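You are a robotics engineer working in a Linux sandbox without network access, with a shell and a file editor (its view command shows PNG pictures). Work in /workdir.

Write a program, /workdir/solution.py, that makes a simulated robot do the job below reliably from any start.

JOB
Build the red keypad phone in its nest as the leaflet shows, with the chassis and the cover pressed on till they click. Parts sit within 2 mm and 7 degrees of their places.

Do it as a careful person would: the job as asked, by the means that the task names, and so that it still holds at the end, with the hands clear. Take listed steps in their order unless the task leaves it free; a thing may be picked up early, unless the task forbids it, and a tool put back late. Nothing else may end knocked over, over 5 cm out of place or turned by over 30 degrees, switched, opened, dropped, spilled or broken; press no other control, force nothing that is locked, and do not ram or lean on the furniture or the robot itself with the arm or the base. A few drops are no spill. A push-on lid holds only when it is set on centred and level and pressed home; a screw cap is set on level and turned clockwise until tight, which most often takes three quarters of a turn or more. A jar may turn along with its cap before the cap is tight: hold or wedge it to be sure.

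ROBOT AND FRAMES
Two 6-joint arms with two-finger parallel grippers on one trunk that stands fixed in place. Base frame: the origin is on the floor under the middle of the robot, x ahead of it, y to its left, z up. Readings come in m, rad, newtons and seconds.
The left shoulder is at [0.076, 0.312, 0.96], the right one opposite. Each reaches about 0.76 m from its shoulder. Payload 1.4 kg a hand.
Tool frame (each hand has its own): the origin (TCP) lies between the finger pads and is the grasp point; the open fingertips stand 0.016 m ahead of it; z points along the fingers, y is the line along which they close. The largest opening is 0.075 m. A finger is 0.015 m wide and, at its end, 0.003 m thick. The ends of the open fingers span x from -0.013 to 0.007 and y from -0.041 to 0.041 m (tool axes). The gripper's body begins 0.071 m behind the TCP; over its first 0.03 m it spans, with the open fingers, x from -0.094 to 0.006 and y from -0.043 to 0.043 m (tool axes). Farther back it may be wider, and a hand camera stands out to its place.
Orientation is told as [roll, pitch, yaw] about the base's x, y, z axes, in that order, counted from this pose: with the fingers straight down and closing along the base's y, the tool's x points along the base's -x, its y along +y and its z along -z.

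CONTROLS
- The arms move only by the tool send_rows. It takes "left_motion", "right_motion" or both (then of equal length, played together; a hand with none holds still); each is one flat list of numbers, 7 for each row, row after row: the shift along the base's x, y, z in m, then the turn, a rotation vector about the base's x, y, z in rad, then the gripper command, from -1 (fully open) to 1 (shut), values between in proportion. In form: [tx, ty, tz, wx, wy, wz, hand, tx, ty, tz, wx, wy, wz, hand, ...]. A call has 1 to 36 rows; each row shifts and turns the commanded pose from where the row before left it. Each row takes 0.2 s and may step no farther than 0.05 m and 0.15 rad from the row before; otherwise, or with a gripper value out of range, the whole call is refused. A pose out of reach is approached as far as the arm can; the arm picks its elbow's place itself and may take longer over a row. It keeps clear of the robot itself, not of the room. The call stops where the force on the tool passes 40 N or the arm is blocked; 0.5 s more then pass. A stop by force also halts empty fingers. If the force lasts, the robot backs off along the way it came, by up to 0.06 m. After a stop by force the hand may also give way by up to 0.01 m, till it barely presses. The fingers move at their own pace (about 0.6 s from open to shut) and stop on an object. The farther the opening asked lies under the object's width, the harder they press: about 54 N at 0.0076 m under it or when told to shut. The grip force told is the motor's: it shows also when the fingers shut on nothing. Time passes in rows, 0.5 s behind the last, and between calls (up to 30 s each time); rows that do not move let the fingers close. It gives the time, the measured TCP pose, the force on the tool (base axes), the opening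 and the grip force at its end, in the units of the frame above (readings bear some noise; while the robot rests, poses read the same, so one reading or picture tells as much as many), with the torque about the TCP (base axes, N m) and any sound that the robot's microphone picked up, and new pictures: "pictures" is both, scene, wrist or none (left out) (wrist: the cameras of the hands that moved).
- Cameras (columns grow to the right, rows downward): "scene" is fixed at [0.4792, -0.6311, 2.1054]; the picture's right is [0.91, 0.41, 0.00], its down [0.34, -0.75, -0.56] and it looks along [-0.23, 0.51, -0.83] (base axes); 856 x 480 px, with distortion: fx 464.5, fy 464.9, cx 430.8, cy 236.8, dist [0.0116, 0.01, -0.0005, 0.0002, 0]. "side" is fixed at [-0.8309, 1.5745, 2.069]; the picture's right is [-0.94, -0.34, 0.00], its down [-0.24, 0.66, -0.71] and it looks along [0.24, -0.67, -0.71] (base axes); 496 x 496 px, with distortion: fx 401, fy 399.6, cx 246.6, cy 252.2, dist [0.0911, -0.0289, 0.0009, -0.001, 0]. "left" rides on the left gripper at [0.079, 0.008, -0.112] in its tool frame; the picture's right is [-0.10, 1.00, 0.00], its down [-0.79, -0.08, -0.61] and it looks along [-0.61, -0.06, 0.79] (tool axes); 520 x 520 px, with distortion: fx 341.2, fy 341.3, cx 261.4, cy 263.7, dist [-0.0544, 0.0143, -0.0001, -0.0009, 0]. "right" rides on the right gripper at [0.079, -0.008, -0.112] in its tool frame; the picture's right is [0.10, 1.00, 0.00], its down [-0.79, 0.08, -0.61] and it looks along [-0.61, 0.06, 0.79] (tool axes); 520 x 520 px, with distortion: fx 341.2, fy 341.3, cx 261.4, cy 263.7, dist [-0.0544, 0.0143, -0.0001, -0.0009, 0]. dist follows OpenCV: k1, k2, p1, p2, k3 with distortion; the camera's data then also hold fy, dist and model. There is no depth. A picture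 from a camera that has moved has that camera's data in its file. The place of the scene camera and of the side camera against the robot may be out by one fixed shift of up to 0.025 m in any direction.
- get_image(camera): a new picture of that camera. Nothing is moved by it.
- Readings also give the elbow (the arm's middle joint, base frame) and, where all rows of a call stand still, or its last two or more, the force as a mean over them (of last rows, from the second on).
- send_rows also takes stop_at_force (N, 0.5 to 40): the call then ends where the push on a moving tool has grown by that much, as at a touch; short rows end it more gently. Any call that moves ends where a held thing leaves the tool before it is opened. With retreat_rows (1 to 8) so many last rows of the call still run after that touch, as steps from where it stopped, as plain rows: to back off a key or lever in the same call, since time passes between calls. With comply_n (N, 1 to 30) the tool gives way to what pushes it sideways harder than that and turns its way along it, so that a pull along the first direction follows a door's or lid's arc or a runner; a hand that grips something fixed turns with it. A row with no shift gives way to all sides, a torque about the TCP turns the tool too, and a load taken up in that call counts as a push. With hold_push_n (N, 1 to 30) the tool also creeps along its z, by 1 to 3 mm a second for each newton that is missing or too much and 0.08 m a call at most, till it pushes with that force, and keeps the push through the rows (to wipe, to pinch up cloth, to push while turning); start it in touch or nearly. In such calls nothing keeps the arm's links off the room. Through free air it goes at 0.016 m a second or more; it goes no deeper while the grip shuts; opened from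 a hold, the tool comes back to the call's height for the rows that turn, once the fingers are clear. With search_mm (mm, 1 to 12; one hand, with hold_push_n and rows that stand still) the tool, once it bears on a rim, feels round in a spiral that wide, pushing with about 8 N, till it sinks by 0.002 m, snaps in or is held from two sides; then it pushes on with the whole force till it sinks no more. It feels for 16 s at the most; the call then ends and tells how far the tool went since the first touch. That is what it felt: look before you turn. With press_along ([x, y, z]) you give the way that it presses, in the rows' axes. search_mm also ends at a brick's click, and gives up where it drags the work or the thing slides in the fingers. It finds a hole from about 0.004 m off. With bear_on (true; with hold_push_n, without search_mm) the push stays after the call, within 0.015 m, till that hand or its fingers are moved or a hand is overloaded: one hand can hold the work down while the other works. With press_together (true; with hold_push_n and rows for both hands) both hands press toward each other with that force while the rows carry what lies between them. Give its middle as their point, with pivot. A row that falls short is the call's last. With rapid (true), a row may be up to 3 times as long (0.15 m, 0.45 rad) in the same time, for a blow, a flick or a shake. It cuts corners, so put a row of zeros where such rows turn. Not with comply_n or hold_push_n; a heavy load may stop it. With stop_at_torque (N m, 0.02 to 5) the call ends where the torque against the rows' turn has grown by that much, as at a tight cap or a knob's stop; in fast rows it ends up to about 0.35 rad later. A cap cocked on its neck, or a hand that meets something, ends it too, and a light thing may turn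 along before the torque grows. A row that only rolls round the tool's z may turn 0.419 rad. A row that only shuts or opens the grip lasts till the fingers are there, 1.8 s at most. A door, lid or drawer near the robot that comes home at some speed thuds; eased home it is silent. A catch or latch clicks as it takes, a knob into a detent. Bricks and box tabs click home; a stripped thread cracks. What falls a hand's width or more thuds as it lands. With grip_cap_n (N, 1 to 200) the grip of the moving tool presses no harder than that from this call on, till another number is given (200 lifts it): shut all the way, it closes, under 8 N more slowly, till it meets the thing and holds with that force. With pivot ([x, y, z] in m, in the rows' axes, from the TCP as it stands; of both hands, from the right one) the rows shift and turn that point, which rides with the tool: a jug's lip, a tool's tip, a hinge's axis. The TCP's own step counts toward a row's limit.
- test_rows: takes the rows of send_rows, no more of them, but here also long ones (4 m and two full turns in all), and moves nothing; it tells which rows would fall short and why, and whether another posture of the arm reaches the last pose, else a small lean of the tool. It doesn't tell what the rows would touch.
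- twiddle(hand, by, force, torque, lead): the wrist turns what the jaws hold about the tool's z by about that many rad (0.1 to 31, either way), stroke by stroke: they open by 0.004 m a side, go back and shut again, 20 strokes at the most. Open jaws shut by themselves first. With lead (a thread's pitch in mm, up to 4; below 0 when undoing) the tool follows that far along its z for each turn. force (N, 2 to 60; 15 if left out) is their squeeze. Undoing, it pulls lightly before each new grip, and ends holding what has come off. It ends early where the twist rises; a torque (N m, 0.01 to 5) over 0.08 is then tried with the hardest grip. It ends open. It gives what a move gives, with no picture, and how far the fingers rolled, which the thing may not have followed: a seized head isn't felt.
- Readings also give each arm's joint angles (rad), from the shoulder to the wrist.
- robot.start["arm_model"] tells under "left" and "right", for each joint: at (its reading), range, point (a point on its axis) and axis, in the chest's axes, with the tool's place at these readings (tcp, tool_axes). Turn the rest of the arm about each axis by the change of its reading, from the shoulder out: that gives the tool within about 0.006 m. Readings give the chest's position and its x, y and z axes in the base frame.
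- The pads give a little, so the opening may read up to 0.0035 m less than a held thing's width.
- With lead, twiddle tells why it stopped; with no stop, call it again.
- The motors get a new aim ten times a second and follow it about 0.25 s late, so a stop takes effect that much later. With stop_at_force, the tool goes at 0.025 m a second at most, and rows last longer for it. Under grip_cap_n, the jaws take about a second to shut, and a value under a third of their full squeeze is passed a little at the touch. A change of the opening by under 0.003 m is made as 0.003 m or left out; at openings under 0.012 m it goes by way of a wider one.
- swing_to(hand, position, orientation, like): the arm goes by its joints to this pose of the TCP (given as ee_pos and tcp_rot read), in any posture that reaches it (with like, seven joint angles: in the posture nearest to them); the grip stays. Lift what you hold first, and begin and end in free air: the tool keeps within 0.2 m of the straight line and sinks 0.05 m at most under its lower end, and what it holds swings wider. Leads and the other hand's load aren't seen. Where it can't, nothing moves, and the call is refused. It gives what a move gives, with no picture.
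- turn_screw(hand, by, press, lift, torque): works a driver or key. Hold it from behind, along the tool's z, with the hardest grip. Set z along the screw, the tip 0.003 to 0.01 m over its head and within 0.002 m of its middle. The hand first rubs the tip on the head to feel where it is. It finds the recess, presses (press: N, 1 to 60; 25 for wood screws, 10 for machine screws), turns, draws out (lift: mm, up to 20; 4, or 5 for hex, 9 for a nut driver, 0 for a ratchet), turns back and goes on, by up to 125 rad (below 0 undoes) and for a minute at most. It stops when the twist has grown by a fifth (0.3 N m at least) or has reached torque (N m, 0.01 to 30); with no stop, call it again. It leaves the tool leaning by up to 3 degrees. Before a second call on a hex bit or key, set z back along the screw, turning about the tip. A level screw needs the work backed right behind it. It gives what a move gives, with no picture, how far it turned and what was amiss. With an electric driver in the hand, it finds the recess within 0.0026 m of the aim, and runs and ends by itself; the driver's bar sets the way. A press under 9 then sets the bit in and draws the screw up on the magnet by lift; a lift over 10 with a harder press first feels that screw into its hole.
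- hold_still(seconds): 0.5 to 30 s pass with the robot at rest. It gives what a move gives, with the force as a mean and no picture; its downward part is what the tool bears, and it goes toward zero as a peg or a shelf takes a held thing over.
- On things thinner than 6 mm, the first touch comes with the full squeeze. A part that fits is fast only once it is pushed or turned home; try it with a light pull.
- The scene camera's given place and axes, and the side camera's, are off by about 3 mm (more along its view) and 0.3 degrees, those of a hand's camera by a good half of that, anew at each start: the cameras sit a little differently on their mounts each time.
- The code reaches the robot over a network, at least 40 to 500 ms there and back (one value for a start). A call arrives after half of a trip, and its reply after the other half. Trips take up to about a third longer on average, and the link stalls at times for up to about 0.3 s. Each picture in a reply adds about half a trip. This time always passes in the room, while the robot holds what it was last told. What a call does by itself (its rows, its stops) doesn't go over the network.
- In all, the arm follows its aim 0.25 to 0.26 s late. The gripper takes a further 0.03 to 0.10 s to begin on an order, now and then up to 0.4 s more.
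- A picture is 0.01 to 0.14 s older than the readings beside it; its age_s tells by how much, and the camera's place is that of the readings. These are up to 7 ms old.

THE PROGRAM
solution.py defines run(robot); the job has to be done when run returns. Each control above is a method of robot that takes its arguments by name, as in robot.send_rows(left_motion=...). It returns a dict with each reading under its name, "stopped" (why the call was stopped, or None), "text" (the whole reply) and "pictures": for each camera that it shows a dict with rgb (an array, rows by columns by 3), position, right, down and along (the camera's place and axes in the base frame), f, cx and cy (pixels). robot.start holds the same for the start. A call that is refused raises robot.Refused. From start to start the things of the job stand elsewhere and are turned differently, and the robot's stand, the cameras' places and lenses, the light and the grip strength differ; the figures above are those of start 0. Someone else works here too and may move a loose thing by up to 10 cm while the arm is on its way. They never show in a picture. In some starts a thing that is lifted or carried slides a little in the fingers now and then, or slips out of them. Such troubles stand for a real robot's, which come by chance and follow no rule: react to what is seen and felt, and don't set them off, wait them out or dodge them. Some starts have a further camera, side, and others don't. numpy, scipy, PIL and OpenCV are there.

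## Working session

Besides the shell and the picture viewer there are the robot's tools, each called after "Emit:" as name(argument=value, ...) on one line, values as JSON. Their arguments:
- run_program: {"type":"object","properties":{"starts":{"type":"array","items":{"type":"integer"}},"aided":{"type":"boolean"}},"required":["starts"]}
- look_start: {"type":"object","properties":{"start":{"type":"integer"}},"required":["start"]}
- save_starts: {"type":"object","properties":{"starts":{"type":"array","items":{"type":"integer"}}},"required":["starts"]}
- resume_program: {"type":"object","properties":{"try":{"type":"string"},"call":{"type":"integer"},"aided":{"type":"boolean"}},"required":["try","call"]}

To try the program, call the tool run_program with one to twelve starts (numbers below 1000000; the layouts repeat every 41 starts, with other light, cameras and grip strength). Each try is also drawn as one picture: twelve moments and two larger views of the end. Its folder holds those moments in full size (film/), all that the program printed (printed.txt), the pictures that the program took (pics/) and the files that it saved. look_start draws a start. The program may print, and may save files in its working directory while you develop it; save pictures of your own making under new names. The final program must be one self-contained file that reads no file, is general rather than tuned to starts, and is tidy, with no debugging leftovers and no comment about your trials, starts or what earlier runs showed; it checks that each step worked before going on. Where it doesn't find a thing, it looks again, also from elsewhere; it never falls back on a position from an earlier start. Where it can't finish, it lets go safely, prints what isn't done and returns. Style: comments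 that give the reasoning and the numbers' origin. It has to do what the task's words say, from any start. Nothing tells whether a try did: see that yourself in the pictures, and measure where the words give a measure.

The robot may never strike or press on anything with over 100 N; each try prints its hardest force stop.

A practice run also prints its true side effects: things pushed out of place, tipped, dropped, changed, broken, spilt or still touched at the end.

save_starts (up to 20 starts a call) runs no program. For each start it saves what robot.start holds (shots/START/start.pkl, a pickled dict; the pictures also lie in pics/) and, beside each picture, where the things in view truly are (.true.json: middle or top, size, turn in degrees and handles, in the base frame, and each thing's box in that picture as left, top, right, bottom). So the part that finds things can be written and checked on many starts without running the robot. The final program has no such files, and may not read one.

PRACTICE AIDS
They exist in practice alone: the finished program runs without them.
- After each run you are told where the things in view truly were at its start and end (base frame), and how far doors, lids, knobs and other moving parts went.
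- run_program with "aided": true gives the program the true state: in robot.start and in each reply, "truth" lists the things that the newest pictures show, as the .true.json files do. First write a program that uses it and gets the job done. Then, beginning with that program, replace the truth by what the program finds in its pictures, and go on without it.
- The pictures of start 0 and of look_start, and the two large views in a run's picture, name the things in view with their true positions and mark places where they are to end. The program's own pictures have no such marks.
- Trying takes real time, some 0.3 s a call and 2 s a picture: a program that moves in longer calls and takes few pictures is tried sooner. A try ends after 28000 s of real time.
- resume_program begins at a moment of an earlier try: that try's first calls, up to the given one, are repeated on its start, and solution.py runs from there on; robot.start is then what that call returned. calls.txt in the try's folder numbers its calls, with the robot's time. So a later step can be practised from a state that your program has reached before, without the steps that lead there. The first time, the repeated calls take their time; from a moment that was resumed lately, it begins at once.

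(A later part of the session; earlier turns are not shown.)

Emit:
run_program(starts=[156,160,159,151,121,89,133,144], aided=true)

```text
start 156: the program ran to its end; ended at 229 s after 115 calls; force stops 0; side effects: none; picture: runs/052_start156/film.png
truly, at the start (base frame, m): face shell middle [0.381, 0.254, 0.755], turned -98.0 degrees; earpiece middle [0.615, 0.263, 0.752], turned -98.0 degrees; display middle [0.55, 0.272, 0.752], turned -98.0 degrees; keypad middle [0.538, 0.189, 0.752], turned -98.0 degrees; microphone middle [0.603, 0.179, 0.752], turned -98.0 degrees; main board middle [0.466, 0.242, 0.751], turned -98.0 degrees; camera middle [0.584, -0.142, 0.753], turned -90.0 degrees; torch lamp middle [0.584, -0.186, 0.753], turned -90.0 degrees; loudspeaker middle [0.516, -0.266, 0.753], turned -90.0 degrees; small battery middle [0.516, -0.152, 0.753], turned -90.0 degrees; aerial middle [0.516, -0.214, 0.753], turned -90.0 degrees; test card middle [0.584, -0.274, 0.75], turned -90.0 degrees; chassis middle [0.322, -0.283, 0.748], turned -117.0 degrees; battery cover middle [0.693, -0.3, 0.744], turned -103.0 degrees; thumb nut middle [0.369, 0.444, 0.747], turned -90.0 degrees; thumb nut middle [0.369, 0.502, 0.747], turned -90.0 degrees
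truly, at the end (base frame, m): face shell middle [0.381, 0.254, 0.755], turned -98.0 degrees; earpiece middle [0.615, 0.263, 0.752], turned -98.0 degrees; display middle [0.55, 0.272, 0.752], turned -98.0 degrees; keypad middle [0.538, 0.189, 0.752], turned -98.0 degrees; microphone middle [0.603, 0.179, 0.752], turned -98.0 degrees; main board middle [0.466, 0.242, 0.751], turned -98.0 degrees; camera middle [0.584, -0.143, 0.753], turned -90.0 degrees; torch lamp middle [0.584, -0.187, 0.753], turned -90.0 degrees; loudspeaker middle [0.516, -0.267, 0.753], turned -90.0 degrees; vibration motor middle [0.584, -0.231, 0.753], turned -90.0 degrees; small battery middle [0.516, -0.153, 0.753], turned -90.0 degrees; aerial middle [0.516, -0.215, 0.753], turned -90.0 degrees; test card middle [0.582, -0.274, 0.75], turned -99.0 degrees; chassis middle [0.322, -0.283, 0.748], turned -118.0 degrees; battery cover middle [0.693, -0.3, 0.744], turned -103.0 degrees; blue parts mat middle [0.464, -0.209, 0.745], turned -90.0 degrees

start 160: the program ran to its end; ended at 222 s after 138 calls; force stops 0; side effects: none; picture: runs/052_start160/film.png
truly, at the start (base frame, m): face shell middle [0.334, 0.16, 0.755], turned -89.0 degrees; display middle [0.497, 0.206, 0.752], turned -89.0 degrees; keypad middle [0.499, 0.122, 0.752], turned -89.0 degrees; main board middle [0.42, 0.162, 0.751], turned -89.0 degrees; loudspeaker middle [0.541, -0.404, 0.753], turned -85.0 degrees; vibration motor middle [0.605, -0.363, 0.753], turned -85.0 degrees; small battery middle [0.531, -0.291, 0.753], turned -85.0 degrees; aerial middle [0.536, -0.353, 0.753], turned -85.0 degrees; test card middle [0.609, -0.406, 0.75], turned -85.0 degrees; chassis middle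 [0.396, -0.298, 0.749], turned -38.0 degrees; battery cover middle [0.588, -0.16, 0.744], turned 116.0 degrees; thumb nut middle [0.369, 0.402, 0.747], turned -90.0 degrees; thumb nut middle [0.369, 0.46, 0.747], turned -90.0 degrees; thumb nut middle [0.369, 0.344, 0.747], turned -90.0 degrees; thumb nut middle [0.369, 0.518, 0.747], turned -90.0 degrees; stop sleeve middle [0.439, 0.406, 0.752], turned -90.0 degrees
truly, at the end (base frame, m): face shell middle [0.334, 0.16, 0.755], turned -89.0 degrees; display middle [0.497, 0.206, 0.752], turned -89.0 degrees; keypad middle [0.499, 0.122, 0.752], turned -89.0 degrees; main board middle [0.42, 0.162, 0.751], turned -89.0 degrees; camera middle [0.598, -0.275, 0.753], turned -85.0 degrees; torch lamp middle [0.602, -0.319, 0.753], turned -85.0 degrees; loudspeaker middle [0.541, -0.405, 0.753], turned -85.0 degrees; vibration motor middle [0.606, -0.363, 0.753], turned -85.0 degrees; small battery middle [0.531, -0.291, 0.753], turned -85.0 degrees; aerial middle [0.537, -0.353, 0.753], turned -85.0 degrees; test card middle [0.611, -0.408, 0.75], turned -86.0 degrees; chassis middle [0.396, -0.298, 0.749], turned -38.0 degrees; battery cover middle [0.588, -0.16, 0.744], turned 116.0 degrees; blue parts mat middle [0.484, -0.351, 0.745], turned -85.0 degrees; thumb nut middle [0.369, 0.402, 0.747], turned -90.0 degrees; thumb nut middle [0.369, 0.46, 0.747], turned -90.0 degrees

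start 159: the program ran to its end; ended at 172 s after 115 calls; force stops 0; side effects: none; picture: runs/052_start159/film.png
truly, at the start (base frame, m): face shell middle [0.362, 0.293, 0.755], turned -92.0 degrees; earpiece middle [0.593, 0.327, 0.752], turned -92.0 degrees; display middle [0.527, 0.329, 0.752], turned -92.0 degrees; keypad middle [0.524, 0.245, 0.752], turned -92.0 degrees; microphone middle [0.59, 0.243, 0.752], turned -92.0 degrees; main board middle [0.448, 0.29, 0.751], turned -92.0 degrees; camera middle [0.622, -0.101, 0.753], turned -98.0 degrees; torch lamp middle [0.616, -0.145, 0.753], turned -98.0 degrees; loudspeaker middle [0.538, -0.214, 0.753], turned -98.0 degrees; vibration motor middle [0.61, -0.188, 0.753], turned -98.0 degrees; small battery middle [0.554, -0.101, 0.753], turned -98.0 degrees; aerial middle [0.545, -0.163, 0.753], turned -98.0 degrees; test card middle [0.604, -0.232, 0.75], turned -98.0 degrees; chassis middle [0.501, -0.283, 0.747], turned 17.0 degrees; battery cover middle [0.36, 0.033, 0.744], turned -158.0 degrees; thumb nut middle [0.369, 0.494, 0.747], turned -90.0 degrees
truly, at the end (base frame, m): face shell middle [0.362, 0.293, 0.755], turned -92.0 degrees; earpiece middle [0.593, 0.327, 0.752], turned -92.0 degrees; display middle [0.527, 0.329, 0.752], turned -92.0 degrees; keypad middle [0.524, 0.245, 0.752], turned -92.0 degrees; microphone middle [0.59, 0.243, 0.752], turned -92.0 degrees; main board middle [0.448, 0.29, 0.751], turned -92.0 degrees; camera middle [0.622, -0.1, 0.753], turned -98.0 degrees; torch lamp middle [0.616, -0.144, 0.753], turned -98.0 degrees; loudspeaker middle [0.538, -0.214, 0.753], turned -98.0 degrees; vibration motor middle [0.61, -0.187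, 0.753], turned -98.0 degrees; small battery middle [0.554, -0.101, 0.753], turned -98.0 degrees; aerial middle [0.545, -0.162, 0.753], turned -98.0 degrees; test card middle [0.608, -0.234, 0.75], turned -102.0 degrees; chassis middle [0.501, -0.283, 0.747], turned 17.0 degrees; battery cover middle [0.36, 0.033, 0.744], turned -158.0 degrees; blue parts mat middle [0.495, -0.149, 0.745], turned -98.0 degrees

start 151: the program ran to its end; ended at 241 s after 133 calls; force stops 0; side effects: none; picture: runs/052_start151/film.png
truly, at the start (base frame, m): face shell middle [0.305, 0.215, 0.755], turned -96.0 degrees; earpiece middle [0.538, 0.233, 0.752], turned -96.0 degrees; display middle [0.473, 0.24, 0.752], turned -96.0 degrees; keypad middle [0.464, 0.156, 0.752], turned -96.0 degrees; microphone middle [0.53, 0.15, 0.752], turned -96.0 degrees; main board middle [0.391, 0.206, 0.751], turned -96.0 degrees; loudspeaker middle [0.518, -0.276, 0.753], turned -101.0 degrees; small battery middle [0.54, -0.164, 0.753], turned -101.0 degrees; aerial middle [0.528, -0.225, 0.753], turned -101.0 degrees; test card middle [0.584, -0.296, 0.75], turned -101.0 degrees; chassis middle [0.34, -0.162, 0.749], turned 92.0 degrees; battery cover middle [0.434, -0.297, 0.747], turned -125.0 degrees; blue parts mat middle [0.413, 0.204, 0.745], turned -96.0 degrees; blue parts mat middle [0.478, -0.209, 0.745], turned -101.0 degrees
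truly, at the end (base frame, m): face shell middle [0.305, 0.215, 0.755], turned -96.0 degrees; earpiece middle [0.538, 0.233, 0.752], turned -96.0 degrees; display middle [0.473, 0.24, 0.752], turned -96.0 degrees; keypad middle [0.464, 0.156, 0.752], turned -96.0 degrees; microphone middle [0.53, 0.15, 0.752], turned -96.0 degrees; main board middle [0.391, 0.206, 0.751], turned -96.0 degrees; camera middle [0.608, -0.168, 0.753], turned -101.0 degrees; torch lamp middle [0.6, -0.211, 0.753], turned -101.0 degrees; loudspeaker middle [0.518, -0.277, 0.753], turned -101.0 degrees; vibration motor middle [0.592, -0.254, 0.753], turned -101.0 degrees; small battery middle [0.54, -0.165, 0.753], turned -101.0 degrees; aerial middle [0.528, -0.226, 0.753], turned -101.0 degrees; test card middle [0.585, -0.299, 0.75], turned -107.0 degrees; chassis middle [0.341, -0.162, 0.749], turned 92.0 degrees; battery cover middle [0.433, -0.298, 0.747], turned -126.0 degrees; blue parts mat middle [0.478, -0.21, 0.745], turned -101.0 degrees

start 121: the program ran to its end; ended at 248 s after 130 calls; force stops 0; side effects: none; picture: runs/052_start121/film.png
truly, at the start (base frame, m): face shell middle [0.343, 0.27, 0.755], turned -85.0 degrees; display middle [0.503, 0.326, 0.752], turned -85.0 degrees; keypad middle [0.51, 0.243, 0.752], turned -85.0 degrees; main board middle [0.429, 0.278, 0.751], turned -85.0 degrees; camera middle [0.642, -0.139, 0.753], turned -97.0 degrees; torch lamp middle [0.636, -0.183, 0.753], turned -97.0 degrees; loudspeaker middle [0.559, -0.254, 0.753], turned -97.0 degrees; vibration motor middle [0.631, -0.227, 0.753], turned -97.0 degrees; small battery middle [0.573, -0.14, 0.753], turned -97.0 degrees; aerial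 middle [0.565, -0.202, 0.753], turned -97.0 degrees; test card middle [0.625, -0.27, 0.75], turned -97.0 degrees; chassis middle [0.335, 0.075, 0.746], turned -41.0 degrees; battery cover middle [0.385, -0.17, 0.747], turned 145.0 degrees; thumb nut middle [0.369, 0.494, 0.747], turned -90.0 degrees; thumb nut middle [0.369, 0.552, 0.747], turned -90.0 degrees; stop sleeve middle [0.439, 0.504, 0.752], turned -90.0 degrees
truly, at the end (base frame, m): face shell middle [0.343, 0.27, 0.755], turned -85.0 degrees; display middle [0.503, 0.326, 0.752], turned -85.0 degrees; keypad middle [0.51, 0.243, 0.752], turned -85.0 degrees; main board middle [0.429, 0.278, 0.751], turned -85.0 degrees; camera middle [0.642, -0.139, 0.753], turned -97.0 degrees; torch lamp middle [0.636, -0.183, 0.753], turned -97.0 degrees; loudspeaker middle [0.559, -0.254, 0.753], turned -97.0 degrees; vibration motor middle [0.631, -0.227, 0.753], turned -97.0 degrees; aerial middle [0.565, -0.202, 0.753], turned -97.0 degrees; test card middle [0.622, -0.271, 0.75], turned -97.0 degrees; chassis middle [0.335, 0.075, 0.746], turned -41.0 degrees; battery cover middle [0.385, -0.17, 0.747], turned 145.0 degrees; blue parts mat middle [0.515, -0.189, 0.745], turned -97.0 degrees; thumb nut middle [0.369, 0.494, 0.747], turned -90.0 degrees; thumb nut middle [0.369, 0.552, 0.747], turned -90.0 degrees; stop sleeve middle [0.439, 0.504, 0.752], turned -90.0 degrees

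start 89: the program ran to its end; ended at 242 s after 121 calls; force stops 0; side effects: none; picture: runs/052_start89/film.png
truly, at the start (base frame, m): face shell middle [0.28, 0.222, 0.755], turned -78.0 degrees; earpiece middle [0.496, 0.313, 0.752], turned -78.0 degrees; display middle [0.431, 0.299, 0.752], turned -78.0 degrees; keypad middle [0.449, 0.217, 0.752], turned -78.0 degrees; main board middle [0.364, 0.241, 0.751], turned -78.0 degrees; camera middle [0.606, -0.177, 0.753], turned -98.0 degrees; loudspeaker middle [0.521, -0.291, 0.753], turned -98.0 degrees; vibration motor middle [0.594, -0.264, 0.753], turned -98.0 degrees; small battery middle [0.537, -0.178, 0.753], turned -98.0 degrees; aerial middle [0.528, -0.239, 0.753], turned -98.0 degrees; chassis middle [0.296, -0.01, 0.746], turned -63.0 degrees; battery cover middle [0.403, -0.215, 0.747], turned -115.0 degrees; blue parts mat middle [0.385, 0.246, 0.745], turned -78.0 degrees; blue parts mat middle [0.478, -0.226, 0.745], turned -98.0 degrees; thumb nut middle [0.319, 0.444, 0.747], turned -90.0 degrees; stop sleeve middle [0.389, 0.454, 0.752], turned -90.0 degrees
truly, at the end (base frame, m): face shell middle [0.28, 0.222, 0.755], turned -78.0 degrees; earpiece middle [0.496, 0.313, 0.752], turned -78.0 degrees; display middle [0.431, 0.299, 0.752], turned -78.0 degrees; keypad middle [0.449, 0.217, 0.752], turned -78.0 degrees; main board middle [0.364, 0.241, 0.751], turned -78.0 degrees; camera middle [0.606, -0.177, 0.753], turned -98.0 degrees; torch lamp middle [0.6, -0.221, 0.753], turned -98.0 degrees; loudspeaker middle [0.521, -0.29, 0.753], turned -98.0 degrees; vibration motor middle [0.594, -0.264, 0.753], turned -98.0 degrees; small battery middle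 [0.537, -0.178, 0.753], turned -98.0 degrees; aerial middle [0.528, -0.239, 0.753], turned -98.0 degrees; test card middle [0.591, -0.308, 0.75], turned -103.0 degrees; chassis middle [0.296, -0.01, 0.746], turned -63.0 degrees; battery cover middle [0.403, -0.214, 0.747], turned -115.0 degrees; blue parts mat middle [0.478, -0.226, 0.745], turned -98.0 degrees; thumb nut middle [0.319, 0.444, 0.747], turned -90.0 degrees

start 133: the program ran to its end; ended at 221 s after 139 calls; force stops 0; side effects: none; picture: runs/052_start133/film.png
truly, at the start (base frame, m): face shell middle [0.35, 0.287, 0.755], turned -102.0 degrees; earpiece middle [0.584, 0.282, 0.752], turned -102.0 degrees; display middle [0.519, 0.295, 0.752], turned -102.0 degrees; keypad middle [0.502, 0.213, 0.752], turned -102.0 degrees; microphone middle [0.567, 0.199, 0.752], turned -102.0 degrees; main board middle [0.434, 0.269, 0.751], turned -102.0 degrees; camera middle [0.603, -0.104, 0.753], turned -92.0 degrees; torch lamp middle [0.601, -0.148, 0.753], turned -92.0 degrees; loudspeaker middle [0.53, -0.225, 0.753], turned -92.0 degrees; vibration motor middle [0.599, -0.192, 0.753], turned -92.0 degrees; small battery middle [0.534, -0.111, 0.753], turned -92.0 degrees; aerial middle [0.532, -0.173, 0.753], turned -92.0 degrees; test card middle [0.598, -0.236, 0.75], turned -92.0 degrees; chassis middle [0.35, 0.034, 0.746], turned 40.0 degrees; battery cover middle [0.375, -0.254, 0.747], turned -41.0 degrees; thumb nut middle [0.369, 0.494, 0.747], turned -90.0 degrees
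truly, at the end (base frame, m): face shell middle [0.35, 0.287, 0.755], turned -102.0 degrees; earpiece middle [0.584, 0.282, 0.752], turned -102.0 degrees; display middle [0.519, 0.295, 0.752], turned -102.0 degrees; keypad middle [0.502, 0.213, 0.752], turned -102.0 degrees; main board middle [0.434, 0.269, 0.751], turned -102.0 degrees; camera middle [0.603, -0.104, 0.753], turned -92.0 degrees; torch lamp middle [0.601, -0.148, 0.753], turned -92.0 degrees; loudspeaker middle [0.53, -0.225, 0.753], turned -92.0 degrees; vibration motor middle [0.599, -0.192, 0.753], turned -92.0 degrees; aerial middle [0.532, -0.174, 0.753], turned -92.0 degrees; test card middle [0.595, -0.236, 0.75], turned 86.0 degrees; chassis middle [0.35, 0.034, 0.746], turned 40.0 degrees; battery cover middle [0.375, -0.253, 0.747], turned -41.0 degrees; blue parts mat middle [0.48, -0.165, 0.745], turned -92.0 degrees; thumb nut middle [0.369, 0.494, 0.747], turned -90.0 degrees; thumb nut middle [0.369, 0.552, 0.747], turned -90.0 degrees

start 144: the program ran to its end; ended at 140 s after 86 calls; force stops 0; side effects: none; picture: runs/052_start144/film.png
truly, at the start (base frame, m): face shell middle [0.322, 0.265, 0.755], turned -80.0 degrees; earpiece middle [0.542, 0.345, 0.752], turned -80.0 degrees; display middle [0.477, 0.334, 0.752], turned -80.0 degrees; keypad middle [0.491, 0.251, 0.752], turned -80.0 degrees; main board middle [0.407, 0.279, 0.751], turned -80.0 degrees; loudspeaker middle [0.509, -0.2, 0.753], turned -81.0 degrees; vibration motor middle [0.571, -0.154, 0.753], turned -81.0 degrees; small battery middle [0.492, -0.087, 0.753], turned -81.0 degrees; aerial middle [0.501, -0.148, 0.753], turned -81.0 degrees; test card middle [0.577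, -0.197, 0.75], turned -81.0 degrees; chassis middle [0.286, 0.065, 0.746], turned 47.0 degrees; battery cover middle [0.539, -0.313, 0.744], turned 176.0 degrees; blue parts mat middle [0.428, 0.283, 0.745], turned -80.0 degrees; blue parts mat middle [0.449, -0.15, 0.745], turned -81.0 degrees
truly, at the end (base frame, m): face shell middle [0.322, 0.265, 0.755], turned -80.0 degrees; earpiece middle [0.542, 0.345, 0.752], turned -80.0 degrees; display middle [0.477, 0.334, 0.752], turned -80.0 degrees; keypad middle [0.491, 0.251, 0.752], turned -80.0 degrees; main board middle [0.407, 0.279, 0.751], turned -80.0 degrees; camera middle [0.556, -0.067, 0.753], turned -80.0 degrees; torch lamp middle [0.564, -0.111, 0.753], turned -80.0 degrees; loudspeaker middle [0.51, -0.201, 0.753], turned -80.0 degrees; vibration motor middle [0.571, -0.154, 0.753], turned -80.0 degrees; small battery middle [0.491, -0.088, 0.753], turned -80.0 degrees; aerial middle [0.501, -0.15, 0.753], turned -80.0 degrees; test card middle [0.558, -0.206, 0.743], turned 176.0 degrees; chassis middle [0.286, 0.065, 0.746], turned 47.0 degrees; battery cover middle [0.539, -0.313, 0.744], turned 176.0 degrees; blue parts mat middle [0.449, -0.153, 0.745], turned -80.0 degrees; thumb nut middle [0.319, 0.494, 0.747], turned -90.0 degrees
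```

```bash
cd /workdir; for d in runs/052_start*; do echo "- ${d#runs/052_}"; grep -E ' X |gone|Error' $d/log.txt | sed -E 's/^\[[^]]*\] X //; s/T\[[-0-9]+ [-0-9]+ ([0-9]+) y[-0-9]+ (t[0-9]+)\]/z\1\2/g; s/bend [0-9.]+ //; s/short //' | cut -c1-130; done
```

```text
- start121
90 25 3 -2.50 14 [ 1.2 -0.1 -1.1] rise -0.40 open -1.30 14.10 z10t7
90 25 0.80 0 200 [0.6 0.5 0.4] rise -0.30 open -1.30 0.10 z10t91 then -3.40 5.10 z10t41
90 25 0.80 -2 200 [0.5 0.8 0.7] rise 0.10 open -1.00 12.30 z10t5 then -1.00 12.40 z10t5
90 25 1.40 0 200 [ 0.4  0.2 -0.7] rise -0.10 open -3.20 3.70 z10t63 then -3.70 18.80 z10t63
90 25 3 -2.50 14 [ 0.1 -1.1  1.2] rise 0.20 open -1.60 12.70 z9t18
90 25 0.80 0 200 [-0.9 -1.6 -0.4] rise 0.80 open -0.60 0.30 z10t15 then -1.40 11.10 z10t15
90 25 0.80 -2 200 [ 0.2  1.2 -1.0] rise -0.70 open -0.30 1.30 z9t6 then -1.10 11.40 z10t6
90 25 1.40 0 200 [-0.7 -0.9  0.1] rise -0.20 open -1.10 0.10 z10t22 then -2.10 11.60 z10t22
90 25 3 -2.50 14 [ 0.5  0.3 -1.0] rise 0.00 open -1.10 14.80 z10t5
90 25 0.80 0 200 [-0.5 -0.1 -0.2] rise 2.60 open -0.50 3.60 z13t3 then -1.00 13.20 z12t3
90 25 0.80 -2 200 [-0.3 -0.2 -0.7] rise 0.00 open -0.50 3.50 z11t1 then -1.00 13.60 z11t2
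90 25 1.40 0 200 [ 0.8 -0.7 -0.8] rise -0.70 open -1.40 50.10 z11t3 then -1.10 18.40 z11t3
- start133
90 20 0.80 0 200 [-0.1 -0.1 -0.1] rise -0.50 open -0.30 1.70 z10t5 then -1.30 13.30 z10t5
90 20 0.80 -2 200 [-1.0 -1.4  0.3] rise -0.30 open -0.60 3.00 z10t14 then -1.30 13.90 z10t14
90 20 1.40 0 200 [ 1.2  0.2 -0.4] rise 2.60 open -0.60 3.20 z11t6 then -1.30 14.40 z13t6
90 20 3 -2.50 14 [-1.3 -0.0 -1.0] rise -0.80 open -1.30 16.00 z11t6
90 20 0.80 0 200 [-0.3 -0.3  1.5] rise -1.90 open -0.90 2.60 z9t14 then -1.60 13.70 z9t14
90 20 0.80 -2 200 [ 0.6 -1.5 -0.2] rise 0.00 open -0.30 0.50 z9t170 then -1.30 12.90 z9t169
90 20 1.40 0 200 [ 0.8 -1.0 -0.9] rise 1.60 open -0.90 3.40 z14t167 then -1.30 14.90 z14t168
90 20 3 -2.50 14 [0.2 0.1 1.0] rise -2.60 open -0.90 13.20 z10t179
90 20 0.80 0 200 [-0.2 -0.1  0.3] rise 0.00 open -0.60 2.80 z10t175 then -1.30 13.20 z10t175
90 20 0.80 -2 200 [-0.1  0.3  1.2] rise -0.20 open -0.90 2.30 z10t167 then -1.60 14.40 z10t167
90 20 1.40 0 200 [-0.1 -0.4  0.1] rise 0.20 open -0.90 3.00 z10t165 then -1.60 15.20 z10t165
90 20 3 -2.50 14 [ 1.1  0.5 -0.4] rise -0.60 open -0.90 16.30 z11t180
- start144
90 15 0.80 -2 200 [-0.2  1.5  0.7] rise 0.10 open -1.10 0.00 z9t140 then -3.20 4.40 z10t135
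90 15 1.40 0 200 [-0.3  0.1  0.2] rise 0.00 open -1.40 58.90 z10t178 then -1.10 14.30 z10t178
90 15 3 -2.50 14 [-0.1 -1.2 -0.7] rise -0.20 open -1.10 15.60 z10t180
90 15 0.80 0 200 [0.1 0.1 0.4] rise 0.90 open -0.50 3.70 z10t180 then -1.10 13.90 z10t180
90 15 0.80 -2 200 [-0.1 -0.9 -0.2] rise 0.10 open -0.50 3.00 z11t173 then -1.10 13.50 z11t173
90 15 1.40 0 200 [ 0.8 -0.9 -0.7] rise -0.30 open -1.10 0.00 z9t151 then -3.20 12.10 z3t180
[86|19|140] gone z3t180
- start151
90 15 0.80 0 200 [-0.2 -1.5 -0.6] rise 1.20 open -1.00 0.30 z10t22 then -1.70 12.00 z10t19
90 15 0.80 -2 200 [ 0.3  0.8 -0.1] rise 0.00 open -0.60 0.10 z10t18 then -1.90 11.10 z9t23
90 15 1.40 0 200 [-0.1 -0.3  0.1] rise 2.10 open -0.60 6.60 z13t5 then -1.20 15.50 z13t5
90 15 3 -2.50 14 [-0.5  0.1  0.6] rise -0.70 open -1.20 14.90 z10t5
90 15 0.80 0 200 [ 0.8 -0.3 -0.3] rise 0.00 open -0.40 3.40 z11t5 then -1.20 13.50 z11t5
90 15 0.80 -2 200 [0.0 0.1 0.4] rise 0.10 open -0.40 3.90 z10t0 then -1.00 14.20 z10t0
90 15 1.40 0 200 [ 0.5 -0.3  0.1] rise 1.70 open -1.50 54.60 z10t2 then -1.00 14.70 z10t2
90 15 3 -2.50 14 [ 0.5  0.1 -0.7] rise -0.90 open -1.00 15.70 z10t1
90 15 0.80 0 200 [-0.0 -0.5  0.3] rise 0.00 open -0.40 3.00 z10t5 then -1.00 14.00 z10t5
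90 15 0.80 -2 200 [-0.1 -0.9  0.2] rise 0.10 open -0.60 2.00 z11t15 then -1.30 13.30 z11t15
90 15 1.40 0 200 [-0.1 -1.1 -1.1] rise 1.10 open -0.40 5.10 z12t3 then -1.00 14.90 z14t3
90 15 3 -2.50 14 [ 0.3 -0.7 -0.6] rise 0.00 open -1.00 15.80 z10t1
- start156
90 15 3 -2.50 14 [-0.6 -0.8 -1.1] rise -0.80 open -1.00 13.80 z10t7
90 15 0.80 0 200 [ 0.2 -0.4 -0.8] rise 0.00 open -0.60 3.20 z12t2 then -1.00 13.40 z12t2
90 15 0.80 -2 200 [0.4 0.5 1.0] rise 0.30 open -0.60 2.30 z10t8 then -1.30 12.10 z10t8
90 15 1.40 0 200 [-0.5 -0.3 -0.7] rise 0.00 open -1.90 50.90 z11t14 then -1.50 18.20 z11t14
90 15 3 -2.50 14 [-0.3 -0.5  0.5] rise 0.40 open -0.90 12.30 z11t5
90 15 0.80 0 200 [-0.3 -0.3  0.4] rise 0.10 open -0.60 1.40 z10t14 then -1.40 11.90 z10t14
90 15 0.80 -2 200 [-0.5  0.2  0.7] rise -0.10 open -1.00 12.70 z11t4 then -1.00 12.90 z11t4
90 15 1.40 0 200 [-0.7  0.0  0.9] rise 0.10 open -1.80 51.30 z10t12 then -1.50 18.90 z10t12
90 15 3 -2.50 14 [ 0.3  0.3 -0.8] rise -0.70 open -0.80 14.70 z10t1
90 15 0.80 0 200 [ 0.7 -0.1 -0.9] rise 0.00 open -0.40 2.40 z10t4 then -1.00 13.30 z10t4
90 15 0.80 -2 200 [-1.0 -0.2 -0.8] rise -1.10 open -0.60 2.70 z10t7 then -1.00 12.80 z11t7
90 15 1.40 0 200 [ 0.4 -0.5 -1.0] rise -0.20 open -2.10 54.20 z9t19 then -1.80 17.90 z9t19
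- start159
90 20 3 -2.50 14 [ 0.8  0.8 -1.0] rise -0.60 open -0.90 14.70 z10t4
90 20 0.80 0 200 [ 1.2  0.1 -0.4] rise 0.10 open -0.70 2.20 z10t10 then -1.40 12.50 z10t10
90 20 0.80 -2 200 [-0.2  0.0 -0.0] rise 0.50 open -0.50 4.70 z11t0 then -0.90 12.60 z11t0
90 20 1.40 0 200 [ 1.0  0.6 -1.1] rise 4.30 open -1.40 49.90 z15t5 then -1.20 18.00 z15t5
90 20 3 -2.50 14 [-0.5 -0.5  0.1] rise -0.20 open -0.90 15.10 z10t3
90 20 0.80 0 200 [ 0.5 -0.4 -0.9] rise 0.20 open -0.70 1.30 z9t17 then -1.60 11.30 z9t17
90 20 0.80 -2 200 [-0.6  1.0  0.6] rise -0.80 open 0.00 2.60 z10t16 then -0.90 11.00 z10t16
90 20 1.40 0 200 [-0.4 -1.0 -0.6] rise 0.10 open -1.60 11.90 z9t17 then -1.60 11.70 z9t17
90 20 3 -2.50 14 [0.2 0.6 0.6] rise 2.40 open -1.40 13.60 z12t9
90 20 0.80 0 200 [-0.7  0.6  0.2] rise 0.80 open -1.20 10.70 z10t5 then -1.20 10.80 z10t5
90 20 0.80 -2 200 [ 0.6 -0.2 -0.3] rise 1.00 open -0.50 3.50 z11t4 then -0.90 13.20 z11t5
90 20 1.40 0 200 [-0.6  0.7  0.2] rise -0.10 open -0.90 0.40 z10t36 then -3.20 18.60 z10t42
- start160
90 25 0.80 -2 200 [ 1.2 -1.6 -0.6] rise -0.60 open -0.90 0.10 z10t59 then -3.20 4.10 z10t69
90 25 1.40 0 200 [-0.1  0.7  0.3] rise -0.30 open -1.50 55.00 z10t2 then -0.90 14.20 z10t2
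90 25 3 -2.50 14 [-0.3 -0.5  0.9] rise 1.60 open -1.50 15.20 z12t17
90 25 0.80 0 200 [-0.4 -0.3 -0.2] rise 2.00 open -0.40 1.90 z12t3 then -0.90 13.90 z11t3
90 25 0.80 -2 200 [-0.5  1.3  0.7] rise -2.70 open -0.90 0.10 z9t153 then -3.20 4.60 z10t75
90 25 1.40 0 200 [-0.2 -3.3  2.0] rise 0.40 open -1.50 59.20 z10t0 then -0.90 15.30 z10t1
90 25 3 -2.50 14 [-0.0  0.2 -0.5] rise 0.00 open -0.90 14.40 z10t4
90 25 0.80 0 200 [0.8 0.4 0.6] rise 2.30 open -0.60 3.70 z13t3 then -0.90 14.20 z12t3
90 25 0.80 -2 200 [ 0.1  0.7 -0.3] rise 0.10 open -0.80 1.90 z11t14 then -1.30 13.70 z11t14
90 25 1.40 0 200 [ 0.7  0.8 -1.2] rise -0.20 open -0.90 3.50 z9t16 then -1.50 13.60 z12t16
90 25 3 -2.50 14 [-0.4  0.4 -0.5] rise 0.50 open -1.10 15.20 z12t5
90 25 0.80 0 200 [0.4 0.7 0.5] rise 4.00 open -1.10 0.10 z10t0 then -4.20 0.00 z10t0
- start89
90 15 0.80 0 200 [-0.2 -1.3 -0.3] rise 0.00 open -0.90 0.90 z10t19 then -1.60 11.00 z10t19
90 15 0.80 -2 200 [ 1.3  0.3 -0.6] rise 1.80 open -0.50 1.90 z11t6 then -1.20 11.20 z11t6
90 15 1.40 0 200 [ 0.1 -0.5  0.3] rise 0.00 open -1.90 47.60 z11t16 then -1.60 17.20 z11t16
90 15 3 -2.50 14 [ 0.4 -0.8 -0.5] rise 0.40 open -0.90 14.80 z13t1
90 15 0.80 0 200 [-0.1 -0.9 -0.3] rise 0.00 open -0.50 1.70 z12t8 then -1.20 10.70 z12t8
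90 15 0.80 -2 200 [ 0.5  0.3 -0.6] rise 0.00 open -0.50 2.40 z10t11 then -1.20 11.80 z10t11
90 15 1.40 0 200 [-0.2  0.2  0.6] rise 0.10 open -1.20 0.10 z9t24 then -2.30 9.60 z9t27
90 15 3 -2.50 14 [-0.4  0.8 -0.6] rise -1.50 open -1.20 11.50 z10t8
90 15 0.80 0 200 [ 1.9  0.6 -0.5] rise 0.20 open -0.90 1.90 z11t16 then -1.60 11.60 z11t16
90 15 0.80 -2 200 [-1.0  0.3 -0.4] rise -0.20 open -1.60 50.30 z11t3 then -1.20 16.50 z10t3
90 15 1.40 0 200 [ 0.3  0.2 -1.0] rise 1.20 open -1.60 48.00 z12t7 then -1.20 17.10 z12t7
90 15 3 -2.50 14 [-0.4  0.6 -0.3] rise -1.30 open -1.20 12.60 z10t16
```

```bash
cd /workdir && wc -l src/*.py dev/*.py && cat build.sh final.sh && cat src/00_head.py src/10_geom.py
```

```text
     7 src/00_head.py
    64 src/10_geom.py
    87 src/20_shapes.py
    51 src/25_models.py
   327 src/30_vision.py
   151 src/35_find.py
   325 src/40_arm.py
   266 src/50_world.py
   221 src/60_plan.py
   484 src/70_job.py
    16 src/90_run.py
    47 dev/exp1.py
    21 dev/exp10.py
    11 dev/exp11.py
    16 dev/exp12.py
    25 dev/exp13.py
    36 dev/exp14.py
    22 dev/exp15.py
    26 dev/exp16.py
    41 dev/exp17.py
    41 dev/exp18.py
    18 dev/exp2.py
    18 dev/exp3.py
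    14 dev/exp4.py
    27 dev/exp5.py
    15 dev/exp6.py
    31 dev/exp7.py
    33 dev/exp8.py
    19 dev/exp9.py
    63 dev/hooks.py
    13 dev/photo.py
    21 dev/photo2.py
    12 dev/run1.py
    25 dev/stir.py
  2594 total
#!/bin/bash
# usage: build.sh "<python dict args>" [runner]
cd /workdir
{ cat src/[1-8]*.py; echo; echo "CONFIG = dict($1)"; cat dev/hooks.py; cat dev/${2:-run1}.py; } > solution.py
python -c "import ast;ast.parse(open('solution.py').read())"
#!/bin/bash
# builds the final solution.py: sources without the logging lines
cd /workdir
cat src/00_head.py src/[1-9]*.py | grep -v -E '^\s*(note|record)\(' > solution.py
python -c "import ast;ast.parse(open('solution.py').read())" && ! grep -n -E '\b(truth|CONFIG|record)\b|[^._]note\(' solution.py | grep -v 'def note'
"""Build the red keypad phone in its nest.

The arms are soft and their readings are millimetres and degrees out, while the parts have some
0.6 mm of play. So all places come from the hands' cameras: the edges of block models of the parts
are fitted to each picture, which tells where the hand is against the mat or the nest, how the part
lies in the fingers, and afterwards whether it lies flat in its seat.
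"""
from collections import namedtuple
from contextlib import suppress
from itertools import product

import cv2
import numpy as np
from scipy.optimize import linprog
from scipy.spatial.transform import Rotation

MM = 0.001
DEG = np.pi / 180
UNITS = np.repeat([MM, DEG], 3)


# ---------------------------------------------------------------- geometry

def turn(vector):
    return Rotation.from_rotvec(vector).as_matrix()


def turn_of(matrix):
    return Rotation.from_matrix(matrix).as_rotvec()


def pose(rotation, position):
    frame = np.eye(4)
    frame[:3, :3], frame[:3, 3] = rotation, position
    return frame


def flat_pose(x, y, z, yaw=0.0):
    return pose(turn([0, 0, yaw]), [x, y, z])


def inverse(frame):
    return pose(frame[:3, :3].T, -frame[:3, :3].T @ frame[:3, 3])


def apply(frame, points):
    return np.asarray(points) @ frame[:3, :3].T + frame[:3, 3]


def nudged(frame, step):
    """The frame after a shift step[:3] and a turn step[3:] in its own axes."""
    return frame @ pose(turn(step[3:]), step[:3])


def step_between(start, end):
    """The step for which nudged(start, step) is end."""
    relative = inverse(start) @ end
    return np.r_[relative[:3, 3], turn_of(relative[:3, :3])]


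def yaw_of(frame):
    return np.arctan2(frame[1, 0], frame[0, 0])


def wrapped(angle):
    return (angle + np.pi) % (2 * np.pi) - np.pi


def nearest_turn(matrix):
    left, _, right = np.linalg.svd(matrix)
    return left @ right
```

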